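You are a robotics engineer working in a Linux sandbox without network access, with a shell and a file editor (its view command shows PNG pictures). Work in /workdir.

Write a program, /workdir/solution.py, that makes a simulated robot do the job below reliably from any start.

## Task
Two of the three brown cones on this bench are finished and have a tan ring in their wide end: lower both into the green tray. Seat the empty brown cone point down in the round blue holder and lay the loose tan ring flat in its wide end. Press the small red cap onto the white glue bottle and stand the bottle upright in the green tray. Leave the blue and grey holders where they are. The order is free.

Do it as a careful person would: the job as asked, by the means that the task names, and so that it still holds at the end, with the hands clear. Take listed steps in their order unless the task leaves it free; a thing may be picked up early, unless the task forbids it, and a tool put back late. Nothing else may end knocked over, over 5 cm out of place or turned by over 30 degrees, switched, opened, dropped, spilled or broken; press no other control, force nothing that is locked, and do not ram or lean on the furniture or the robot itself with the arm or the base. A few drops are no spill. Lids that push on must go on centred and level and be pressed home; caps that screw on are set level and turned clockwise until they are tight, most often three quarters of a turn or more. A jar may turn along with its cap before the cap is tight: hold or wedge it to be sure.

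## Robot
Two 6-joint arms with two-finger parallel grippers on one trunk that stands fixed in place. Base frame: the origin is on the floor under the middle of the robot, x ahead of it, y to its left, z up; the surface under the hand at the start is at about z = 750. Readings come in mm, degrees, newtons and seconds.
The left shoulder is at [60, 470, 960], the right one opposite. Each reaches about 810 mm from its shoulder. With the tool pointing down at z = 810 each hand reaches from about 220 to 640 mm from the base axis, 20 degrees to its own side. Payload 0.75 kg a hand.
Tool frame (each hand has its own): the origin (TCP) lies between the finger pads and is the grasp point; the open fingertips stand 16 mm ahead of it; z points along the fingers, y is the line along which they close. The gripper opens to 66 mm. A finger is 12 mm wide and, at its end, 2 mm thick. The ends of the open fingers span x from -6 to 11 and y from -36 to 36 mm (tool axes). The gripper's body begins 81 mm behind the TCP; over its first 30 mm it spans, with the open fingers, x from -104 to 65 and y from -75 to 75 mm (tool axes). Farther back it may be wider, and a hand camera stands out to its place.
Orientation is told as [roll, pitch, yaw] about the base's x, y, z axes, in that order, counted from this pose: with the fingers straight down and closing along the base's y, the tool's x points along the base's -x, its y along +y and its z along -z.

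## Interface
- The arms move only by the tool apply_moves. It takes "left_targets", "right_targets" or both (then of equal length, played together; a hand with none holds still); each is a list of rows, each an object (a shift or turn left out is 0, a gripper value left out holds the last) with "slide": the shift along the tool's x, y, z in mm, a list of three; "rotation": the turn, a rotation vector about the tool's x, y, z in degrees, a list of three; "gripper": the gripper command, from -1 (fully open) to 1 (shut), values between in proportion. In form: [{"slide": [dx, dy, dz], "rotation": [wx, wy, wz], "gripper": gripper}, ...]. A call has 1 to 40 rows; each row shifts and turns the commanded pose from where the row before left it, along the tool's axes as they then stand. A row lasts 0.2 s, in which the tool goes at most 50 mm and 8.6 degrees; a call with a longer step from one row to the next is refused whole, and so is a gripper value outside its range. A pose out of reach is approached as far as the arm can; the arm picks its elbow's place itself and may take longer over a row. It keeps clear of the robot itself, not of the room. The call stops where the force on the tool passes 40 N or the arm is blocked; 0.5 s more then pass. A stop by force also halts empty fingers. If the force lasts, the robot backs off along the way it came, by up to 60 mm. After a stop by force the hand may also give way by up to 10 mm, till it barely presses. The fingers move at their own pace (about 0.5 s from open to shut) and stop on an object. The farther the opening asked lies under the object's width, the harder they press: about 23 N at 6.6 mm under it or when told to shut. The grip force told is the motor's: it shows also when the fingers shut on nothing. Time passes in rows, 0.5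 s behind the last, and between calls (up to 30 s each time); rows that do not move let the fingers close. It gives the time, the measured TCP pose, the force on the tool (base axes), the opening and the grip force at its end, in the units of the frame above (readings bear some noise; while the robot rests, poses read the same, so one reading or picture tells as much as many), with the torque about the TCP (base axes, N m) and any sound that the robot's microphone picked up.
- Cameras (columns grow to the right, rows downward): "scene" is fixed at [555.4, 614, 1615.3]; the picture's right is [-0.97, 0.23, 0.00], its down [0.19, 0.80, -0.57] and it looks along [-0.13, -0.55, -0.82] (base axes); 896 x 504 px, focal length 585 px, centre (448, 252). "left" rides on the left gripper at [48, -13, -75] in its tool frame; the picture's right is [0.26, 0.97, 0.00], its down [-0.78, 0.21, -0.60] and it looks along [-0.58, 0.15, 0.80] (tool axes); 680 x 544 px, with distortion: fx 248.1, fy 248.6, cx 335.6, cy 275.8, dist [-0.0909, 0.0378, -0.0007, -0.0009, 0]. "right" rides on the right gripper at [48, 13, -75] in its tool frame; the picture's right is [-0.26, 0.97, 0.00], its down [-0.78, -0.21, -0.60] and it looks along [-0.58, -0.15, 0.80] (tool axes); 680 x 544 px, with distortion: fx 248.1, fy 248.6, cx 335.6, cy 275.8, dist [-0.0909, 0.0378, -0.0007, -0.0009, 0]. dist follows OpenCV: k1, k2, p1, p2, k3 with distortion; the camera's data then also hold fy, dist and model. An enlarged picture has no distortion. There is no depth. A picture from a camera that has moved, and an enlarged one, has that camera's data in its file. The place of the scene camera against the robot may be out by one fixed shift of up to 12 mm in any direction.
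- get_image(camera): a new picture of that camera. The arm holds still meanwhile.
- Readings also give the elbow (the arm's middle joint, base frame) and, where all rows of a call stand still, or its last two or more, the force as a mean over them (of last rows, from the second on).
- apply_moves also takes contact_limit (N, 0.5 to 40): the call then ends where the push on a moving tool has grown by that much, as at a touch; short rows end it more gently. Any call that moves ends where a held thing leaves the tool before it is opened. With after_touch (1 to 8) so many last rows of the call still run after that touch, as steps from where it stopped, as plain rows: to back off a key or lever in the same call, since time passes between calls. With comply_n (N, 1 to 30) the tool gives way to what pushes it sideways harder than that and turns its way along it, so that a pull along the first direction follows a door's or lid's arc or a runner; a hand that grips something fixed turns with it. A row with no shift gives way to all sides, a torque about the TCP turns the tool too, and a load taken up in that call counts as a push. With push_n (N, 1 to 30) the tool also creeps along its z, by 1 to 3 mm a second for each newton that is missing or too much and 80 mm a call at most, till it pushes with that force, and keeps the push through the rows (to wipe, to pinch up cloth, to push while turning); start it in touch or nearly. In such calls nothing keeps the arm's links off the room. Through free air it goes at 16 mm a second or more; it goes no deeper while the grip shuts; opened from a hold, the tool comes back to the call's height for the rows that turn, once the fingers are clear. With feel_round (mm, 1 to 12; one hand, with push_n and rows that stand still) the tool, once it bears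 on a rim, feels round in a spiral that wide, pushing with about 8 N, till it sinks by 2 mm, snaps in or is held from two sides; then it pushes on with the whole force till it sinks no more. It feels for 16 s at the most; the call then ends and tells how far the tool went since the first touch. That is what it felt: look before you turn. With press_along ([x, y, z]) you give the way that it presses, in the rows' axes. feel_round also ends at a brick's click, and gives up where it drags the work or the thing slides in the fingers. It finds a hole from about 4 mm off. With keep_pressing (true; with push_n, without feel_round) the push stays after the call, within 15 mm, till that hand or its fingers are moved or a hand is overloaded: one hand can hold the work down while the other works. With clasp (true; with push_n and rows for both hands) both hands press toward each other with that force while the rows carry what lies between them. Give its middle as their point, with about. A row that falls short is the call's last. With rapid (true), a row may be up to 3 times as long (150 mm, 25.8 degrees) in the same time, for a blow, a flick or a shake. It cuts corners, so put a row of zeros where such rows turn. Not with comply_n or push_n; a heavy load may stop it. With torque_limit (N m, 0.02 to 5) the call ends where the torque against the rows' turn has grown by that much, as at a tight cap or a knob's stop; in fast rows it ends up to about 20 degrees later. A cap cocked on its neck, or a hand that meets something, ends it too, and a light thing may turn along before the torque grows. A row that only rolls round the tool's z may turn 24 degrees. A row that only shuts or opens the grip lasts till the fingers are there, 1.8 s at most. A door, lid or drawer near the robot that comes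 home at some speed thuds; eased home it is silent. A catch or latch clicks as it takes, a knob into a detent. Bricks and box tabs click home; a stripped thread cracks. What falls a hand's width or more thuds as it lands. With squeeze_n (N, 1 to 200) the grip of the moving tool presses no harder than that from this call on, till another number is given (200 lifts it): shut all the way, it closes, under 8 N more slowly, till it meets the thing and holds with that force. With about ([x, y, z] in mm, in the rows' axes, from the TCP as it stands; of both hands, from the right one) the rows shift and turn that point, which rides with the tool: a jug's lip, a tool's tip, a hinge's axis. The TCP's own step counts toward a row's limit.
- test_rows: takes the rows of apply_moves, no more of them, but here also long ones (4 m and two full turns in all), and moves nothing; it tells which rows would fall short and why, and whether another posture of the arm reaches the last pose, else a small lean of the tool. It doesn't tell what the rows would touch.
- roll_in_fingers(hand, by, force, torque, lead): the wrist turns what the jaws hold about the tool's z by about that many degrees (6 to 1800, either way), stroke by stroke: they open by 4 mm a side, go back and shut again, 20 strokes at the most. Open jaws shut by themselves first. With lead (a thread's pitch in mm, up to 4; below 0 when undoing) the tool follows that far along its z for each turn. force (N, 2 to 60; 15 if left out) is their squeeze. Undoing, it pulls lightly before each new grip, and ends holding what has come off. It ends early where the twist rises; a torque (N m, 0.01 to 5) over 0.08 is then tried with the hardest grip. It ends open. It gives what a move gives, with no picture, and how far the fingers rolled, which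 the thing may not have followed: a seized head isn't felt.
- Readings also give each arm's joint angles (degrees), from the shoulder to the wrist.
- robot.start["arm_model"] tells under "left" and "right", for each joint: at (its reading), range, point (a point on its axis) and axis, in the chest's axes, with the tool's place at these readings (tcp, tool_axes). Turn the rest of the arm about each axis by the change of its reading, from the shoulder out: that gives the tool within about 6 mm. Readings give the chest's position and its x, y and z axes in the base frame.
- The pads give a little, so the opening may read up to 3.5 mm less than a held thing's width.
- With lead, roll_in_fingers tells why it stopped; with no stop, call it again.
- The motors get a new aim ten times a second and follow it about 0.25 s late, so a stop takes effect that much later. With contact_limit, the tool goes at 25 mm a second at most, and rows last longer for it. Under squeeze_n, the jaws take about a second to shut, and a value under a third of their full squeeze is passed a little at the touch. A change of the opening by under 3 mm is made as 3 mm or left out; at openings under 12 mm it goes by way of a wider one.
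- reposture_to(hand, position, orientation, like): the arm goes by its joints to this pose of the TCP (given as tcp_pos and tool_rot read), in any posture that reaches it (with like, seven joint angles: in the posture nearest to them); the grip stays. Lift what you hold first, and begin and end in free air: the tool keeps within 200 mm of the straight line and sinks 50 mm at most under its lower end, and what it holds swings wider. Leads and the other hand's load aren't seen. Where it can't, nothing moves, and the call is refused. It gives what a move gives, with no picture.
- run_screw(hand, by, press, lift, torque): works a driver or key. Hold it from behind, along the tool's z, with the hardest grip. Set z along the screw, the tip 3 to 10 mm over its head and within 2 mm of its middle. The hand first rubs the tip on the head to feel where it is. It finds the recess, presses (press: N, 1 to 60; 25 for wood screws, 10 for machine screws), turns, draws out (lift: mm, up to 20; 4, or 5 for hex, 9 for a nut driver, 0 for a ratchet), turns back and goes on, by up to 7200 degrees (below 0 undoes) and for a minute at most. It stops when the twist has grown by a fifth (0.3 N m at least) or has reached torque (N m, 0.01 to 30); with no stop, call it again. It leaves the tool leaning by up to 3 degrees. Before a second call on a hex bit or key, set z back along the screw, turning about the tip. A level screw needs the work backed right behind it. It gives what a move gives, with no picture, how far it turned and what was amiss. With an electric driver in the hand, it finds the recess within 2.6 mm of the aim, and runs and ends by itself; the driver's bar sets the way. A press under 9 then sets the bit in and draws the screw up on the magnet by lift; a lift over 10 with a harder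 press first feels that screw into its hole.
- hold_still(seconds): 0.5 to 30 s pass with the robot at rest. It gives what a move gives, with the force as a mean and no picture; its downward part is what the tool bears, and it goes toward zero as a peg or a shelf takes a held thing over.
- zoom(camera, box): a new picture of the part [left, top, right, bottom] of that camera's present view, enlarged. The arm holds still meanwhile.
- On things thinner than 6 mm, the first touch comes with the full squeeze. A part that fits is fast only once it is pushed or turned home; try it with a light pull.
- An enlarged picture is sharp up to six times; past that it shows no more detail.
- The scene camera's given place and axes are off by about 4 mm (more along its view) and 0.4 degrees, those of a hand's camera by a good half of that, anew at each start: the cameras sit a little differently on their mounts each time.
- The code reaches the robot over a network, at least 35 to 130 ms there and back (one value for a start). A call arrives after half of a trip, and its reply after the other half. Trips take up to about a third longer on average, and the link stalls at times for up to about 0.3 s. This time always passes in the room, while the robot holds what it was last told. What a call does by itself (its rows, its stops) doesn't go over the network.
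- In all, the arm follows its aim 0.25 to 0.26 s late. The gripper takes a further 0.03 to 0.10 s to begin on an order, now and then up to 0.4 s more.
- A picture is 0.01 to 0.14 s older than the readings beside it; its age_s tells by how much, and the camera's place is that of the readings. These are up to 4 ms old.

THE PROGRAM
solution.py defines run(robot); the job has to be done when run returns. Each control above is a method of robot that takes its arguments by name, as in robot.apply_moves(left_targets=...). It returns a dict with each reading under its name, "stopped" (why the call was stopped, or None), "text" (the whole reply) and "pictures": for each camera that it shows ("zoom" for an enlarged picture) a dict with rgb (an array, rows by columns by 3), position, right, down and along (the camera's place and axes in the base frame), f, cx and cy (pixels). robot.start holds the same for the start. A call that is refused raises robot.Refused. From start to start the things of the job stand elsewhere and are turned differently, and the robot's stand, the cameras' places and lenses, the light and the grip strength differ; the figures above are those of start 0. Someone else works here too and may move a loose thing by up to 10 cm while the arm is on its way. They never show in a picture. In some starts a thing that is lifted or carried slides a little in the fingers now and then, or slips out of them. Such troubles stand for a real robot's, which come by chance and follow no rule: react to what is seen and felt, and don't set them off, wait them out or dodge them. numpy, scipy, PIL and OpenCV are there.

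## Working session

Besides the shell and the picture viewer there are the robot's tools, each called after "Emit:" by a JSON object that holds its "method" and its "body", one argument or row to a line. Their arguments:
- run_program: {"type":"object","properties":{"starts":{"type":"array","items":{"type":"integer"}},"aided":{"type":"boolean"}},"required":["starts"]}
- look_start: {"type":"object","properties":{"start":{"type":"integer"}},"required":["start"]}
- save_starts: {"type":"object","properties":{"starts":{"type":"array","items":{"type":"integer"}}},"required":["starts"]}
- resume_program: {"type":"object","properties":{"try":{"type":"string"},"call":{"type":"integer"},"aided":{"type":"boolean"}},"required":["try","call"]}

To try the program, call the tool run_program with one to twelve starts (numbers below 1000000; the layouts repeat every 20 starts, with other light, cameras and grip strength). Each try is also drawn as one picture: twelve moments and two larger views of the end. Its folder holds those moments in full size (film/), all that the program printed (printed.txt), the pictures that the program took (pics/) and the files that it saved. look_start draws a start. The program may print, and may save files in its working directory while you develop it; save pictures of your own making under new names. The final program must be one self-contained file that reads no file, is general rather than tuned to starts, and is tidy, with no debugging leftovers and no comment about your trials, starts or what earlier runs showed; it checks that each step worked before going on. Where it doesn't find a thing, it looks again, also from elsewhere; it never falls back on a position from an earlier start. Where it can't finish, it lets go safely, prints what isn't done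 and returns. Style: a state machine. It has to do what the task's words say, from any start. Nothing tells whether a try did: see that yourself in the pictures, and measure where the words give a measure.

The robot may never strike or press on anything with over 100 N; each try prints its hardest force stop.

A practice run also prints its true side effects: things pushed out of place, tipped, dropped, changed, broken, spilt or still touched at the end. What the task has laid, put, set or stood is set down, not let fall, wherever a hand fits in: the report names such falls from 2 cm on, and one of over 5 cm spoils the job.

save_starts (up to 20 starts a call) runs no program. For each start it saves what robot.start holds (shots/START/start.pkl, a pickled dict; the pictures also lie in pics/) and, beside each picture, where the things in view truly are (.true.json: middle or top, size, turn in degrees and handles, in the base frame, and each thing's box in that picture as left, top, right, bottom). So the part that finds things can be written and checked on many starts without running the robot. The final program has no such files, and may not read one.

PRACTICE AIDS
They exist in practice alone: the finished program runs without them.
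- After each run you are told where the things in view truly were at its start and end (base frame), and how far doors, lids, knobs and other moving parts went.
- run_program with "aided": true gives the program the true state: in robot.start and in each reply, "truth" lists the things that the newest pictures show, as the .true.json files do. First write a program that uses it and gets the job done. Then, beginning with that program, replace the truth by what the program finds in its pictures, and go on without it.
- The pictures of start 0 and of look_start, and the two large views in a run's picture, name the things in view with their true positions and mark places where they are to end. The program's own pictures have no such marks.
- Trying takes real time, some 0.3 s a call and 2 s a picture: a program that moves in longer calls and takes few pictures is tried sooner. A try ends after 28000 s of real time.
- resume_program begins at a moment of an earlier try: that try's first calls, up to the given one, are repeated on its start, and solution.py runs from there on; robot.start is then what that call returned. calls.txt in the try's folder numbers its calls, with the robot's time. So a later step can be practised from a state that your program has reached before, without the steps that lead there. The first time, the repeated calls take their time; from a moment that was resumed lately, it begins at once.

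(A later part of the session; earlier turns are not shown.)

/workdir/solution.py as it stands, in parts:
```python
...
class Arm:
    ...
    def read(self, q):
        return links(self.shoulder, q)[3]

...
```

View /workdir/m145.png

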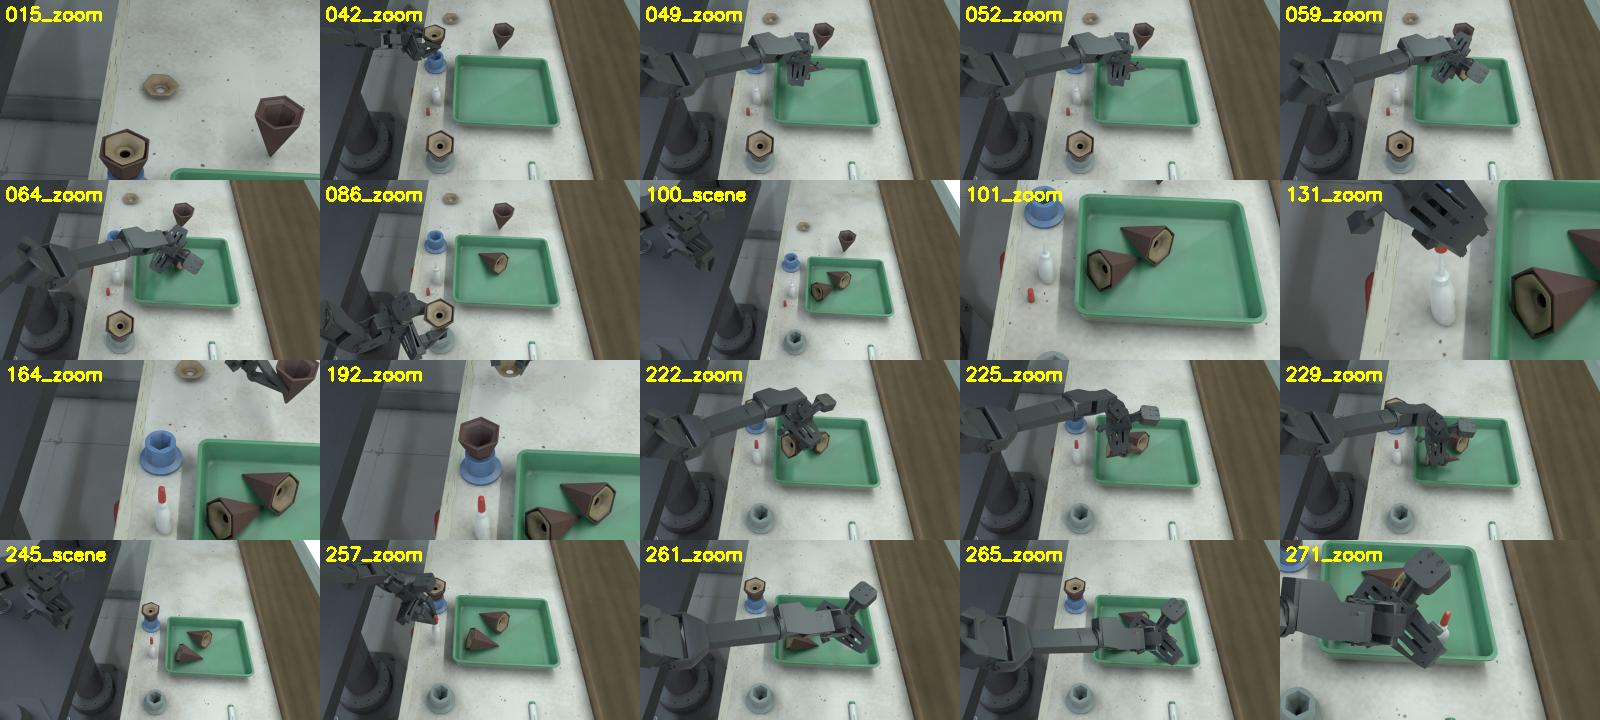

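View /workdir/m140.png

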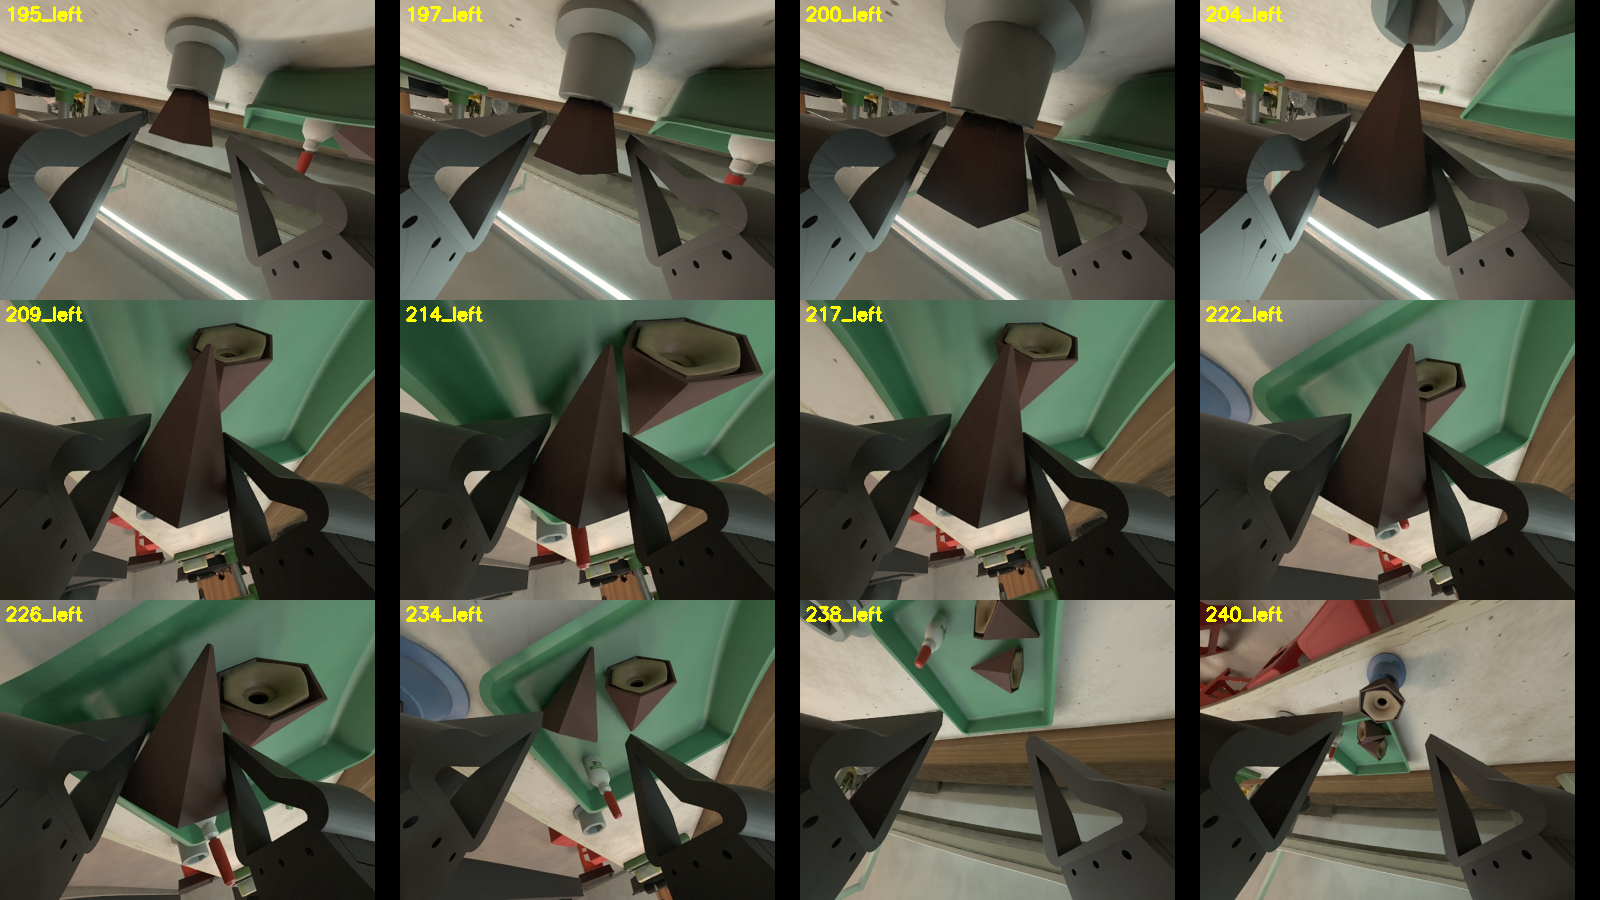

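View /workdir/runs/050_start148/film.png

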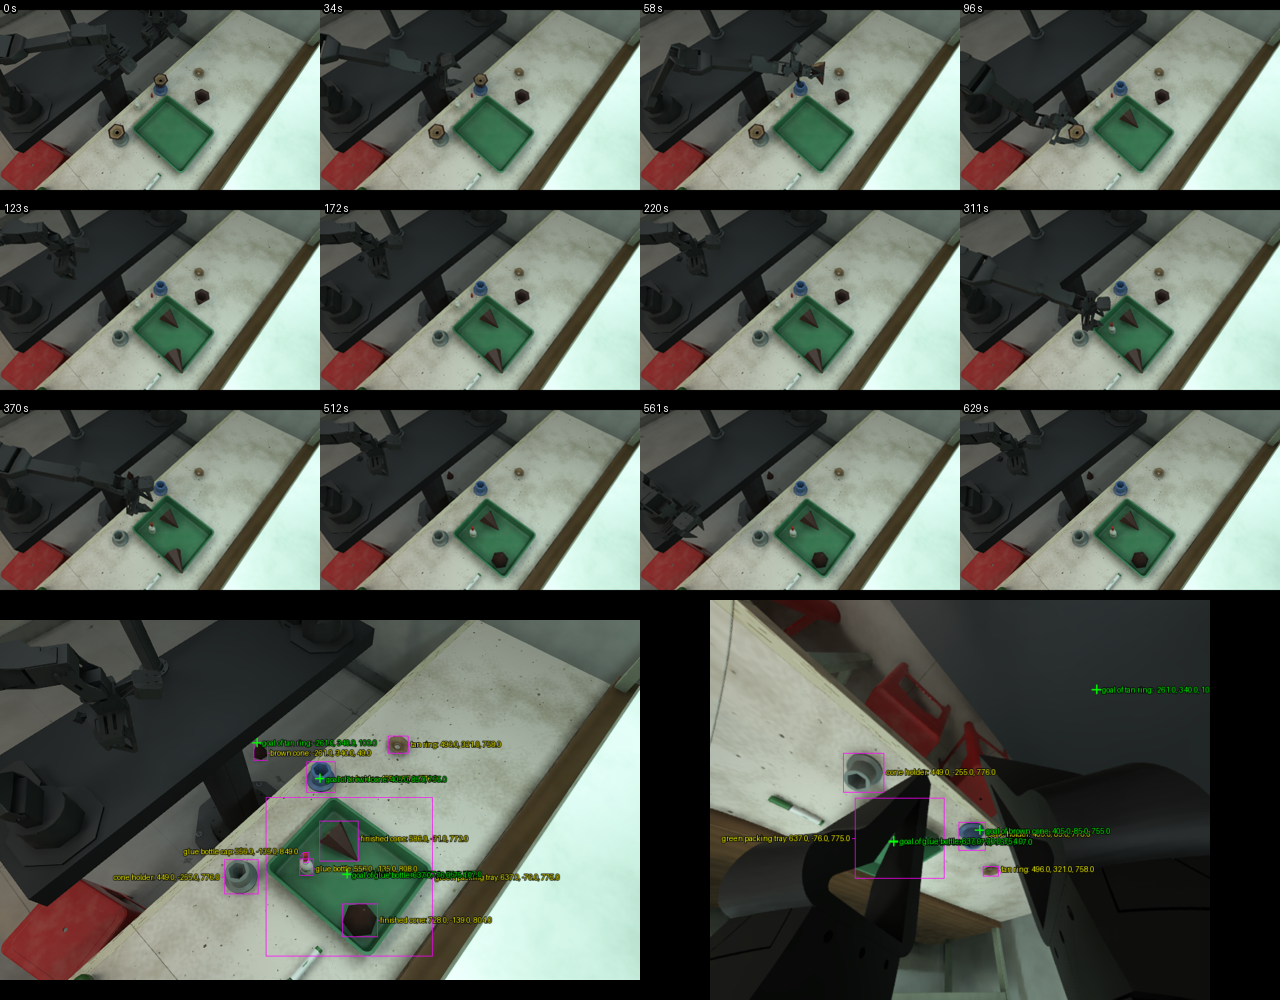

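```bash
cd /workdir && cmp solution.py clean_v6.py && echo same
```

```text
same
```

Emit:
{"method": "run_program", "body": {
  "starts": [151,152,153,154,155,156,157,158,159,160]
}}

```text
start 151: the program ran to its end; ended at 331 s after 186 calls; force stops 0; side effects: none; picture: runs/051_start151/film.png
truly, at the start (base frame, mm): finished cone middle [355.0, 147.0, 804.0], turned -90.0 degrees; green packing tray middle [570.0, -3.0, 775.0], turned -90.0 degrees; finished cone middle [400.0, -193.0, 804.0], turned -90.0 degrees; brown cone middle [543.0, 250.0, 799.0], turned -45.0 degrees; blue cone holder top [355.0, 147.0, 755.0], turned -90.0 degrees; tan ring middle [460.0, 373.0, 758.0], turned -15.0 degrees; glue bottle middle [329.0, -59.0, 804.0], turned -147.0 degrees; green packing tray top [570.0, -3.0, 754.0], turned -90.0 degrees; cone holder middle [400.0, -193.0, 776.0], turned -90.0 degrees; glue bottle cap middle [350.0, 70.0, 767.0], turned -90.0 degrees; cone holder middle [355.0, 147.0, 776.0], turned -90.0 degrees; marker pen middle [650.0, -253.0, 759.0], turned -90.0 degrees
truly, at the end (base frame, mm): finished cone middle [551.0, 17.0, 772.0], turned 28.0 degrees; green packing tray middle [570.0, -3.0, 775.0], turned -90.0 degrees; finished cone middle [510.0, -47.0, 772.0], turned 153.0 degrees; brown cone middle [355.0, 146.0, 804.0], turned -90.0 degrees; blue cone holder top [355.0, 146.0, 755.0], turned -90.0 degrees; tan ring middle [355.0, 146.0, 845.0], turned -30.0 degrees; glue bottle middle [609.0, -84.0, 808.0], turned 177.0 degrees; green packing tray top [570.0, -3.0, 754.0], turned -90.0 degrees; cone holder middle [355.0, 146.0, 776.0], turned -90.0 degrees; cone holder middle [400.0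, -193.0, 776.0], turned -90.0 degrees
truly, parts that move: drill quill slides from 0 (shut) to 46 (open) mm: -0 at the start, -0 to -0 on the way, -0 at the end; drill chuck turns from 0 (shut) to 360 (open) degrees: 0 at the start, 0 to 0 on the way, 0 at the end
The job is done.

start 152: the program ran to its end; ended at 329 s after 177 calls; force stops 0; side effects: none; picture: runs/051_start152/film.png
truly, at the start (base frame, mm): finished cone middle [355.0, 168.0, 804.0], turned -90.0 degrees; green packing tray middle [570.0, 18.0, 775.0], turned -90.0 degrees; finished cone middle [400.0, -172.0, 804.0], turned -90.0 degrees; brown cone middle [635.0, 237.0, 799.0], turned 94.0 degrees; blue cone holder top [355.0, 168.0, 755.0], turned -90.0 degrees; tan ring middle [349.0, 270.0, 758.0], turned 103.0 degrees; glue bottle middle [341.0, -2.0, 804.0], turned -112.0 degrees; green packing tray top [570.0, 18.0, 754.0], turned -90.0 degrees; cone holder middle [400.0, -172.0, 776.0], turned -90.0 degrees; glue bottle cap middle [350.0, 70.0, 767.0], turned -90.0 degrees; cone holder middle [355.0, 168.0, 776.0], turned -90.0 degrees; marker pen middle [650.0, -232.0, 759.0], turned -90.0 degrees
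truly, at the end (base frame, mm): finished cone middle [549.0, 40.0, 772.0], turned 28.0 degrees; green packing tray middle [570.0, 18.0, 775.0], turned -90.0 degrees; finished cone middle [512.0, -28.0, 772.0], turned 144.0 degrees; brown cone middle [354.0, 167.0, 804.0], turned 30.0 degrees; blue cone holder top [354.0, 167.0, 755.0], turned -90.0 degrees; tan ring middle [354.0, 167.0, 845.0], turned -150.0 degrees; glue bottle middle [469.0, 99.0, 808.0], turned -7.0 degrees; green packing tray top [570.0, 18.0, 754.0], turned -90.0 degrees; cone holder middle [354.0, 167.0, 776.0], turned -90.0 degrees; cone holder middle [398.0, -173.0, 776.0], turned -90.0 degrees; glue bottle cap middle [469.0, 99.0, 849.0], turned 65.0 degrees
truly, parts that move: drill chuck turns from 0 (shut) to 360 (open) degrees: 0 at the start, 0 to 0 on the way, 0 at the end
The job is done.

start 153: the program ran to its end; ended at 326 s after 190 calls; force stops 0; side effects: none; picture: runs/051_start153/film.png
truly, at the start (base frame, mm): finished cone middle [405.0, -9.0, 804.0], turned -90.0 degrees; green packing tray middle [667.0, -147.0, 775.0], turned -86.0 degrees; finished cone middle [450.0, -349.0, 804.0], turned -90.0 degrees; brown cone middle [525.0, 48.0, 799.0], turned 14.0 degrees; blue cone holder top [405.0, -9.0, 755.0], turned -90.0 degrees; tan ring middle [390.0, 196.0, 758.0], turned 135.0 degrees; glue bottle middle [425.0, -248.0, 804.0], turned 137.0 degrees; green packing tray top [667.0, -147.0, 754.0], turned -86.0 degrees; cone holder middle [405.0, -9.0, 776.0], turned -90.0 degrees; cone holder middle [450.0, -349.0, 776.0], turned -90.0 degrees; glue bottle cap middle [400.0, -80.0, 767.0], turned -90.0 degrees; marker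 pen middle [700.0, -409.0, 759.0], turned -90.0 degrees
truly, at the end (base frame, mm): finished cone middle [639.0, -114.0, 772.0], turned -72.0 degrees; green packing tray middle [667.0, -147.0, 775.0], turned -86.0 degrees; finished cone middle [597.0, -227.0, 772.0], turned 23.0 degrees; brown cone middle [406.0, -10.0, 804.0], turned -30.0 degrees; blue cone holder top [406.0, -10.0, 755.0], turned -90.0 degrees; tan ring middle [406.0, -10.0, 845.0], turned -30.0 degrees; glue bottle middle [710.0, -205.0, 808.0], turned -154.0 degrees; green packing tray top [667.0, -147.0, 754.0], turned -86.0 degrees; cone holder middle [449.0, -349.0, 776.0], turned -90.0 degrees; cone holder middle [406.0, -10.0, 776.0], turned -90.0 degrees
The job is done.

start 154: the program ran to its end; ended at 335 s after 192 calls; force stops 0; side effects: none; picture: runs/051_start154/film.png
truly, at the start (base frame, mm): finished cone middle [355.0, 167.0, 804.0], turned -90.0 degrees; green packing tray middle [570.0, 17.0, 775.0], turned -90.0 degrees; finished cone middle [400.0, -173.0, 804.0], turned -90.0 degrees; brown cone middle [541.0, 254.0, 799.0], turned -177.0 degrees; blue cone holder top [355.0, 167.0, 755.0], turned -90.0 degrees; tan ring middle [327.0, 286.0, 758.0], turned -162.0 degrees; glue bottle middle [332.0, 17.0, 804.0], turned 33.0 degrees; green packing tray top [570.0, 17.0, 754.0], turned -90.0 degrees; cone holder middle [400.0, -173.0, 776.0], turned -90.0 degrees; glue bottle cap middle [350.0, 70.0, 767.0], turned -90.0 degrees; cone holder middle [355.0, 167.0, 776.0], turned -90.0 degrees; marker pen middle [650.0, -233.0, 759.0], turned -90.0 degrees
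truly, at the end (base frame, mm): finished cone middle [551.0, 40.0, 772.0], turned 29.0 degrees; green packing tray middle [570.0, 17.0, 775.0], turned -90.0 degrees; finished cone middle [510.0, -23.0, 772.0], turned 151.0 degrees; brown cone middle [355.0, 167.0, 804.0], turned 150.0 degrees; blue cone holder top [355.0, 167.0, 755.0], turned -90.0 degrees; tan ring middle [355.0, 166.0, 845.0], turned 90.0 degrees; glue bottle middle [470.0, 97.0, 808.0], turned 23.0 degrees; green packing tray top [570.0, 17.0, 754.0], turned -90.0 degrees; cone holder middle [355.0, 167.0, 776.0], turned -90.0 degrees; cone holder middle [399.0, -174.0, 776.0], turned -90.0 degrees; glue bottle cap middle [470.0, 97.0, 849.0], turned -84.0 degrees
truly, parts that move: drill chuck turns from 0 (shut) to 360 (open) degrees: 0 at the start, 0 to 0 on the way, 0 at the end
The job is done.

start 155: the program ran to its end; ended at 327 s after 198 calls; force stops 0; side effects: none; picture: runs/051_start155/film.png
truly, at the start (base frame, mm): finished cone middle [405.0, 49.0, 804.0], turned -90.0 degrees; green packing tray middle [620.0, -101.0, 775.0], turned -90.0 degrees; finished cone middle [450.0, -291.0, 804.0], turned -90.0 degrees; brown cone middle [561.0, 96.0, 799.0], turned -24.0 degrees; blue cone holder top [405.0, 49.0, 755.0], turned -90.0 degrees; tan ring middle [523.0, 227.0, 758.0], turned -167.0 degrees; glue bottle middle [393.0, -68.0, 804.0], turned 17.0 degrees; green packing tray top [620.0, -101.0, 754.0], turned -90.0 degrees; cone holder middle [405.0, 49.0, 776.0], turned -90.0 degrees; glue bottle cap middle [400.0, -130.0, 767.0], turned -90.0 degrees; cone holder middle [450.0, -291.0, 776.0], turned -90.0 degrees
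truly, at the end (base frame, mm): finished cone middle [581.0, -61.0, 772.0], turned 61.0 degrees; green packing tray middle [620.0, -101.0, 775.0], turned -90.0 degrees; finished cone middle [602.0, -145.0, 772.0], turned -180.0 degrees; brown cone middle [405.0, 47.0, 804.0], turned -90.0 degrees; blue cone holder top [405.0, 47.0, 755.0], turned -90.0 degrees; tan ring middle [405.0, 46.0, 845.0], turned -150.0 degrees; glue bottle middle [520.0, -181.0, 808.0], turned 14.0 degrees; green packing tray top [620.0, -101.0, 754.0], turned -90.0 degrees; cone holder middle [450.0, -291.0, 776.0], turned -90.0 degrees; glue bottle cap middle [520.0, -181.0, 849.0], turned -111.0 degrees; cone holder middle [405.0, 47.0, 776.0], turned -90.0 degrees
The job is done.

start 156: the program ran to its end; ended at 360 s after 216 calls; force stops 0; side effects: none; picture: runs/051_start156/film.png
truly, at the start (base frame, mm): finished cone middle [405.0, 48.0, 804.0], turned -90.0 degrees; green packing tray middle [620.0, -102.0, 775.0], turned -90.0 degrees; finished cone middle [450.0, -292.0, 804.0], turned -90.0 degrees; brown cone middle [589.0, 148.0, 799.0], turned 6.0 degrees; blue cone holder top [405.0, 48.0, 755.0], turned -90.0 degrees; tan ring middle [461.0, 285.0, 758.0], turned -58.0 degrees; glue bottle middle [406.0, -200.0, 804.0], turned -148.0 degrees; green packing tray top [620.0, -102.0, 754.0], turned -90.0 degrees; cone holder middle [405.0, 48.0, 776.0], turned -90.0 degrees; glue bottle cap middle [400.0, -130.0, 767.0], turned -90.0 degrees; cone holder middle [450.0, -292.0, 776.0], turned -90.0 degrees
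truly, at the end (base frame, mm): finished cone middle [596.0, -66.0, 772.0], turned -77.0 degrees; green packing tray middle [620.0, -102.0, 775.0], turned -90.0 degrees; finished cone middle [600.0, -144.0, 772.0], turned -179.0 degrees; brown cone middle [405.0, 47.0, 804.0], turned -30.0 degrees; blue cone holder top [405.0, 47.0, 755.0], turned -90.0 degrees; tan ring middle [405.0, 46.0, 845.0], turned -30.0 degrees; glue bottle middle [521.0, -183.0, 808.0], turned -144.0 degrees; green packing tray top [620.0, -102.0, 754.0], turned -90.0 degrees; cone holder middle [450.0, -292.0, 776.0], turned -90.0 degrees; glue bottle cap middle [521.0, -183.0, 849.0], turned -2.0 degrees; cone holder middle [405.0, 47.0, 776.0], turned -90.0 degrees
approach: the grey holder has moved
approach: the ring has moved
The job is done.

start 157: the program ran to its end; ended at 328 s after 194 calls; force stops 0; side effects: none; picture: runs/051_start157/film.png
truly, at the start (base frame, mm): finished cone middle [355.0, 166.0, 804.0], turned -90.0 degrees; green packing tray middle [570.0, 16.0, 775.0], turned -90.0 degrees; finished cone middle [400.0, -174.0, 804.0], turned -90.0 degrees; brown cone middle [630.0, 207.0, 799.0], turned -106.0 degrees; blue cone holder top [355.0, 166.0, 755.0], turned -90.0 degrees; tan ring middle [518.0, 274.0, 758.0], turned 171.0 degrees; glue bottle middle [362.0, -62.0, 804.0], turned 133.0 degrees; green packing tray top [570.0, 16.0, 754.0], turned -90.0 degrees; cone holder middle [355.0, 166.0, 776.0], turned -90.0 degrees; cone holder middle [400.0, -174.0, 776.0], turned -90.0 degrees; glue bottle cap middle [350.0, 70.0, 767.0], turned -90.0 degrees
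truly, at the end (base frame, mm): finished cone middle [548.0, 37.0, 772.0], turned 29.0 degrees; green packing tray middle [570.0, 16.0, 775.0], turned -90.0 degrees; finished cone middle [507.0, -26.0, 772.0], turned 149.0 degrees; brown cone middle [355.0, 165.0, 804.0], turned -150.0 degrees; blue cone holder top [355.0, 165.0, 755.0], turned -90.0 degrees; tan ring middle [355.0, 165.0, 845.0], turned 150.0 degrees; glue bottle middle [609.0, -65.0, 808.0], turned -145.0 degrees; green packing tray top [570.0, 16.0, 754.0], turned -90.0 degrees; cone holder middle [355.0, 165.0, 776.0], turned -90.0 degrees; cone holder middle [400.0, -174.0, 776.0], turned -90.0 degrees
The job is done.

start 158: the program ran to its end; ended at 315 s after 187 calls; force stops 0; side effects: none; picture: runs/051_start158/film.png
truly, at the start (base frame, mm): finished cone middle [374.0, 50.0, 804.0], turned -90.0 degrees; green packing tray middle [589.0, -100.0, 775.0], turned -90.0 degrees; finished cone middle [419.0, -290.0, 804.0], turned -90.0 degrees; brown cone middle [525.0, 157.0, 799.0], turned -128.0 degrees; blue cone holder top [374.0, 50.0, 755.0], turned -90.0 degrees; tan ring middle [416.0, 296.0, 758.0], turned 102.0 degrees; glue bottle middle [378.0, -125.0, 804.0], turned 121.0 degrees; green packing tray top [589.0, -100.0, 754.0], turned -90.0 degrees; cone holder middle [374.0, 50.0, 776.0], turned -90.0 degrees; glue bottle cap middle [400.0, -180.0, 767.0], turned -90.0 degrees; cone holder middle [419.0, -290.0, 776.0], turned -90.0 degrees
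truly, at the end (base frame, mm): finished cone middle [569.0, -66.0, 772.0], turned 46.0 degrees; green packing tray middle [589.0, -100.0, 775.0], turned -90.0 degrees; finished cone middle [511.0, -165.0, 772.0], turned -87.0 degrees; brown cone middle [374.0, 49.0, 804.0], turned 150.0 degrees; blue cone holder top [374.0, 49.0, 755.0], turned -90.0 degrees; tan ring middle [374.0, 48.0, 845.0], turned 30.0 degrees; glue bottle middle [629.0, -161.0, 808.0], turned 64.0 degrees; green packing tray top [589.0, -100.0, 754.0], turned -90.0 degrees; cone holder middle [419.0, -290.0, 776.0], turned -90.0 degrees; cone holder middle [374.0, 49.0, 776.0], turned -90.0 degrees
lower: the second cone has slid in the fingers
The job is done.

start 159: the program ran to its end; ended at 323 s after 192 calls; force stops 0; side effects: none; picture: runs/051_start159/film.png
truly, at the start (base frame, mm): finished cone middle [405.0, 65.0, 804.0], turned -90.0 degrees; green packing tray middle [620.0, -85.0, 775.0], turned -90.0 degrees; finished cone middle [450.0, -275.0, 804.0], turned -90.0 degrees; brown cone middle [674.0, 119.0, 799.0], turned -123.0 degrees; blue cone holder top [405.0, 65.0, 755.0], turned -90.0 degrees; tan ring middle [509.0, 225.0, 758.0], turned -170.0 degrees; glue bottle middle [380.0, -59.0, 804.0], turned -46.0 degrees; green packing tray top [620.0, -85.0, 754.0], turned -90.0 degrees; cone holder middle [405.0, 65.0, 776.0], turned -90.0 degrees; glue bottle cap middle [400.0, -130.0, 767.0], turned -90.0 degrees; cone holder middle [450.0, -275.0, 776.0], turned -90.0 degrees
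truly, at the end (base frame, mm): finished cone middle [595.0, -49.0, 772.0], turned 46.0 degrees; green packing tray middle [620.0, -85.0, 775.0], turned -90.0 degrees; finished cone middle [602.0, -128.0, 772.0], turned -179.0 degrees; brown cone middle [405.0, 63.0, 804.0], turned 150.0 degrees; blue cone holder top [405.0, 63.0, 755.0], turned -90.0 degrees; tan ring middle [405.0, 63.0, 845.0], turned -150.0 degrees; glue bottle middle [519.0, -105.0, 808.0], turned -86.0 degrees; green packing tray top [620.0, -85.0, 754.0], turned -90.0 degrees; cone holder middle [449.0, -275.0, 776.0], turned -90.0 degrees; cone holder middle [405.0, 63.0, 776.0], turned -90.0 degrees; glue bottle cap middle [519.0, -105.0, 849.0], turned -129.0 degrees
The job is done.

start 160: the program ran to its end; ended at 311 s after 185 calls; force stops 0; side effects: none; picture: runs/051_start160/film.png
truly, at the start (base frame, mm): finished cone middle [405.0, 243.0, 804.0], turned -90.0 degrees; green packing tray middle [620.0, 93.0, 775.0], turned -90.0 degrees; finished cone middle [450.0, -97.0, 804.0], turned -90.0 degrees; brown cone middle [636.0, 342.0, 799.0], turned -152.0 degrees; blue cone holder top [405.0, 243.0, 755.0], turned -90.0 degrees; tan ring middle [374.0, 381.0, 758.0], turned -14.0 degrees; glue bottle middle [395.0, -4.0, 804.0], turned 101.0 degrees; green packing tray top [620.0, 93.0, 754.0], turned -90.0 degrees; glue bottle cap middle [400.0, -180.0, 767.0], turned -90.0 degrees; cone holder middle [450.0, -97.0, 776.0], turned -90.0 degrees; cone holder middle [405.0, 243.0, 776.0], turned -90.0 degrees
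truly, at the end (base frame, mm): finished cone middle [601.0, 113.0, 772.0], turned -1.0 degrees; green packing tray middle [620.0, 93.0, 775.0], turned -90.0 degrees; finished cone middle [537.0, 129.0, 772.0], turned -171.0 degrees; brown cone middle [406.0, 242.0, 804.0], turned -151.0 degrees; blue cone holder top [406.0, 242.0, 755.0], turned -91.0 degrees; tan ring middle [406.0, 242.0, 845.0], turned -31.0 degrees; glue bottle middle [520.0, 54.0, 808.0], turned 144.0 degrees; green packing tray top [620.0, 93.0, 754.0], turned -90.0 degrees; cone holder middle [406.0, 242.0, 776.0], turned -91.0 degrees; cone holder middle [450.0, -96.0, 776.0], turned -90.0 degrees; glue bottle cap middle [520.0, 54.0, 849.0], turned -71.0 degrees
The job is done.
```

```bash
cd /workdir; cmp solution.py clean_v6.py && echo same; python -c "import ast;ast.parse(open('solution.py').read());print('parses')"; ls -d */ | head -30; find . -maxdepth 3 -type d -name '*051*' | head -20
```

```text
same
parses
old/
pics/
runs/
shots/
src/
src_v1/
src_v2/
src_v3/
src_v4/
src_v5/
src_v6/
start0/
./runs/051_start152
./runs/051_start157
./runs/051_start159
./runs/051_start160
./runs/051_start151
./runs/051_start156
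./runs/051_start153
./runs/051_start155
./runs/051_start154
./runs/051_start158
```

```bash
cd /workdir; for s in 151 153 157 158; do echo == $s; ls runs/051_start$s | tr '\n' ' '; echo; ls runs/051_start$s/film | tr '\n' ' '; echo; ls runs/051_start$s/pics | grep png | tail -5 | tr '\n' ' '; echo; tail -6 runs/051_start$s/printed.txt; done
```

```text
== 151
calls.txt film film.png pics printed.txt solution.py 
00_0s.png 01_13s.png 02_36s.png 03_58s.png 04_76s.png 05_107s.png 06_131s.png 07_174s.png 08_204s.png 09_245s.png 10_304s.png 11_331s.png 
206_left.png 211_left.png 215_right.png 218_left.png 220_scene.png 
The job is done.
== 153
calls.txt film film.png pics printed.txt solution.py 
00_0s.png 01_12s.png 02_41s.png 03_62s.png 04_83s.png 05_110s.png 06_131s.png 07_163s.png 08_196s.png 09_233s.png 10_291s.png 11_326s.png 
210_zoom.png 215_left.png 220_right.png 222_right.png 224_scene.png 
The job is done.
== 157
calls.txt film film.png pics printed.txt solution.py 
00_0s.png 01_19s.png 02_44s.png 03_67s.png 04_90s.png 05_109s.png 06_143s.png 07_168s.png 08_203s.png 09_243s.png 10_299s.png 11_328s.png 
211_left.png 221_left.png 223_left.png 225_left.png 227_scene.png 
The job is done.
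== 158
calls.txt film film.png pics printed.txt solution.py 
00_0s.png 01_12s.png 02_38s.png 03_58s.png 04_80s.png 05_105s.png 06_127s.png 07_162s.png 08_197s.png 09_231s.png 10_297s.png 11_315s.png 
204_left.png 212_left.png 215_right.png 218_left.png 221_scene.png 
lower: the second cone has slid in the fingers
The job is done.
```

```bash
cd /workdir; python - <<'E'
from PIL import Image
import glob
rows=[]
for s in (151,153,157,158):
    fs=sorted(glob.glob(f'runs/051_start{s}/pics/*.png'))
    fs=[f for f in fs if 'zoom' not in f][-3:]
    ims=[Image.open(f).convert('RGB') for f in fs]
    ims=[i.resize((int(i.width*420/i.height),420)) for i in ims]
    r=Image.new('RGB',(sum(i.width for i in ims),420)); x=0
    for i in ims: r.paste(i,(x,0)); x+=i.width
    rows.append(r)
W=max(r.width for r in rows)
o=Image.new('RGB',(W,420*4))
for k,r in enumerate(rows): o.paste(r,(0,420*k))
o.save('/tmp/capcheck.png')
E
```

```text
(no output)
```

View /tmp/capcheck.png

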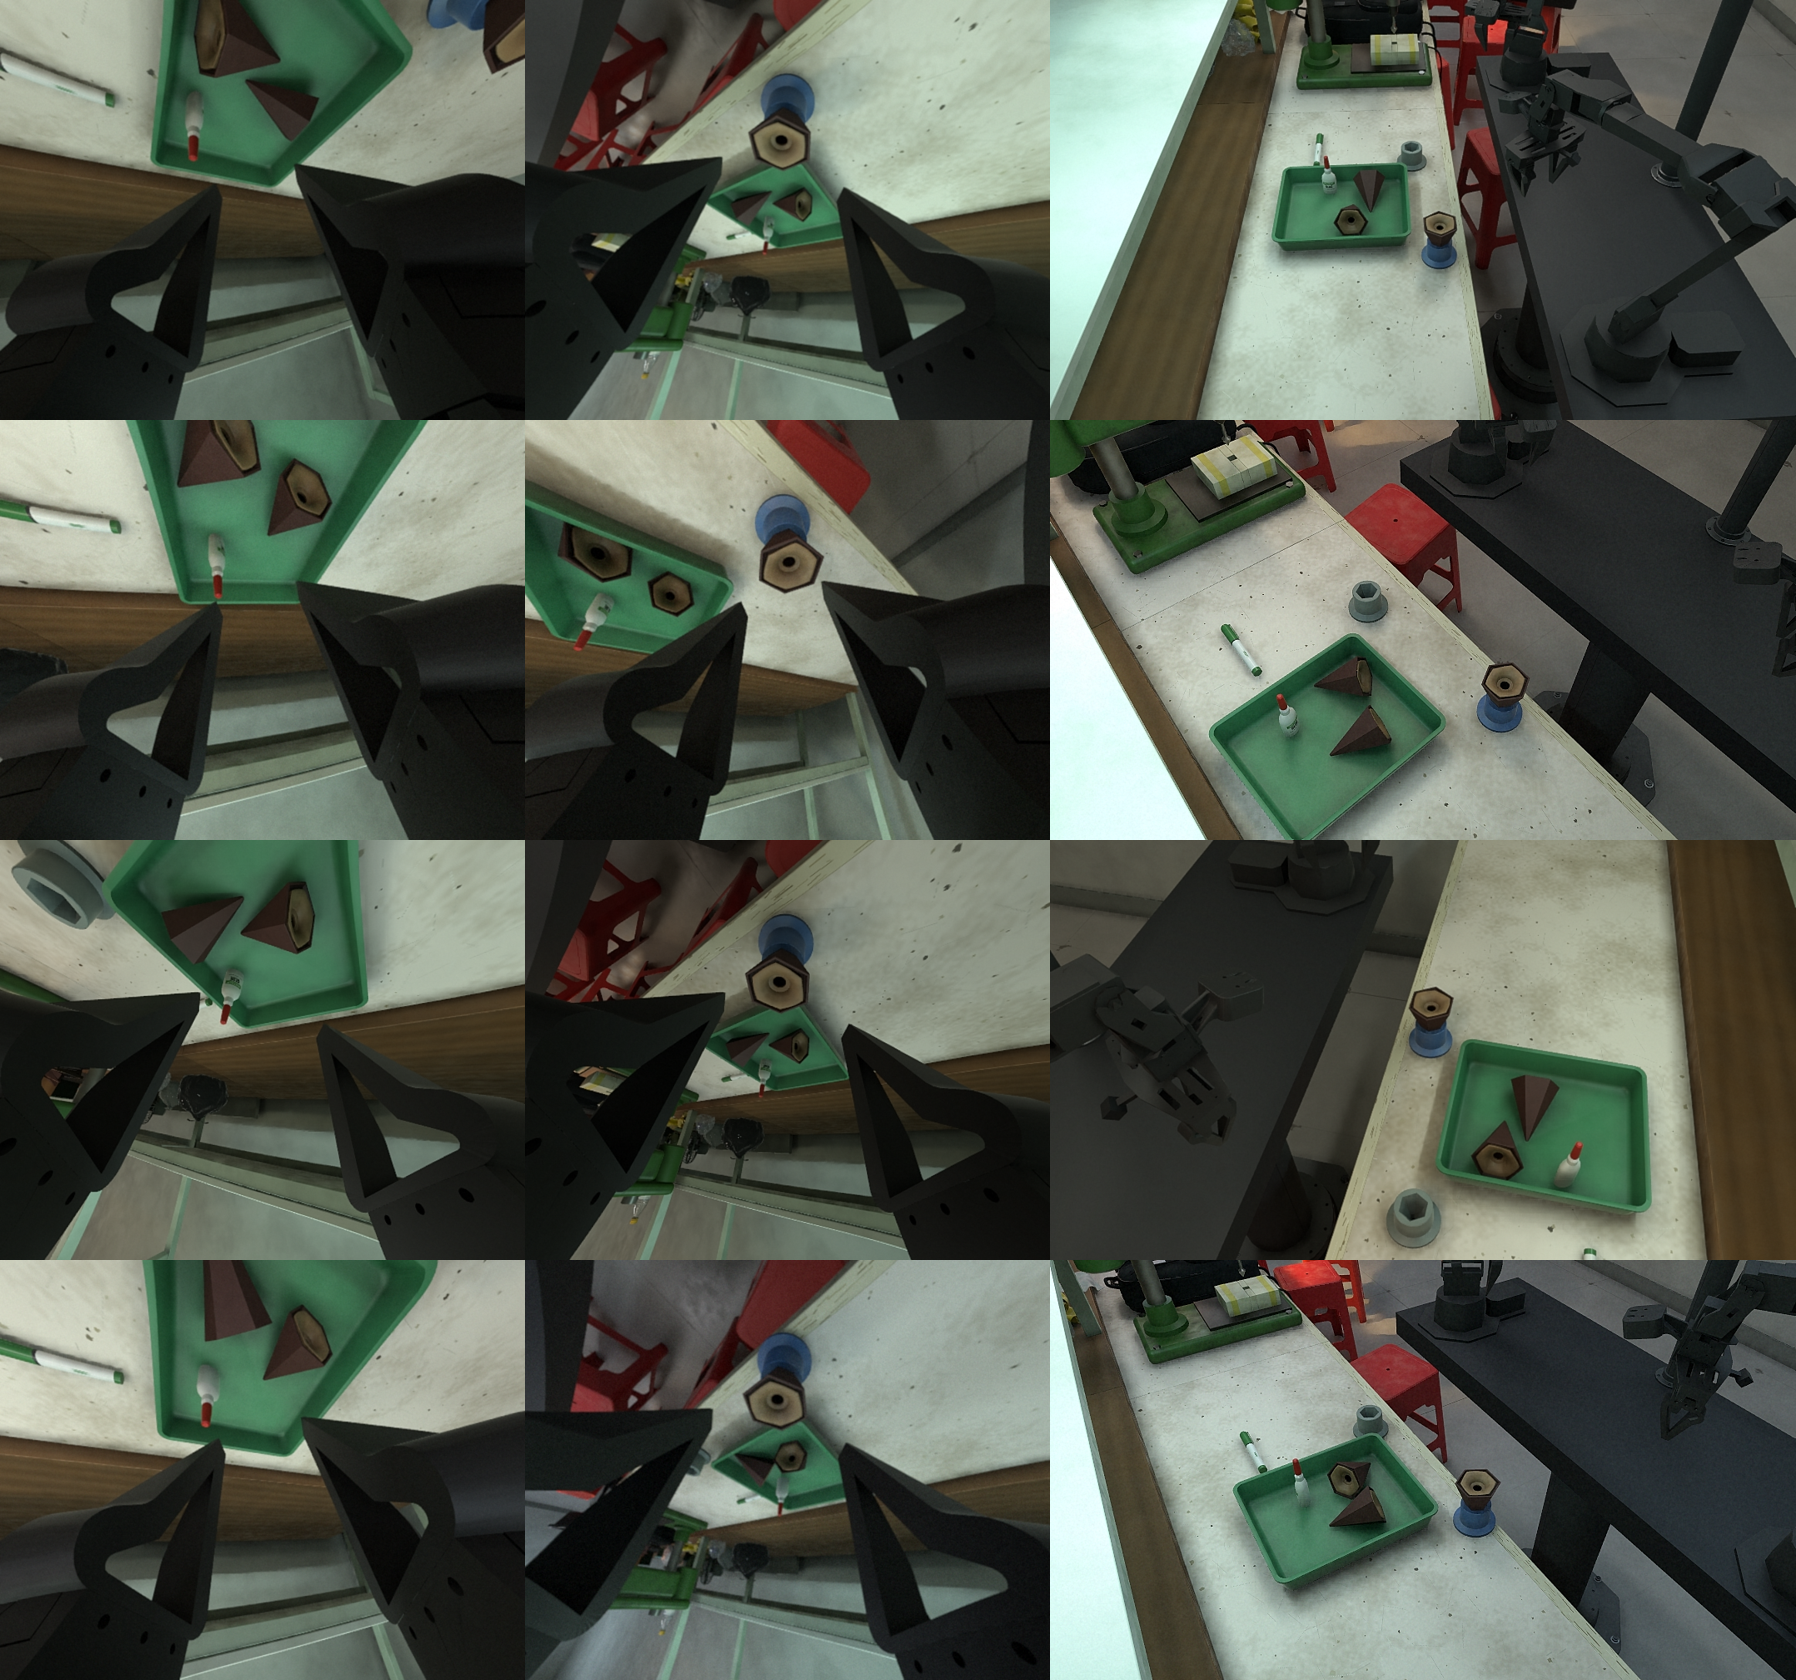

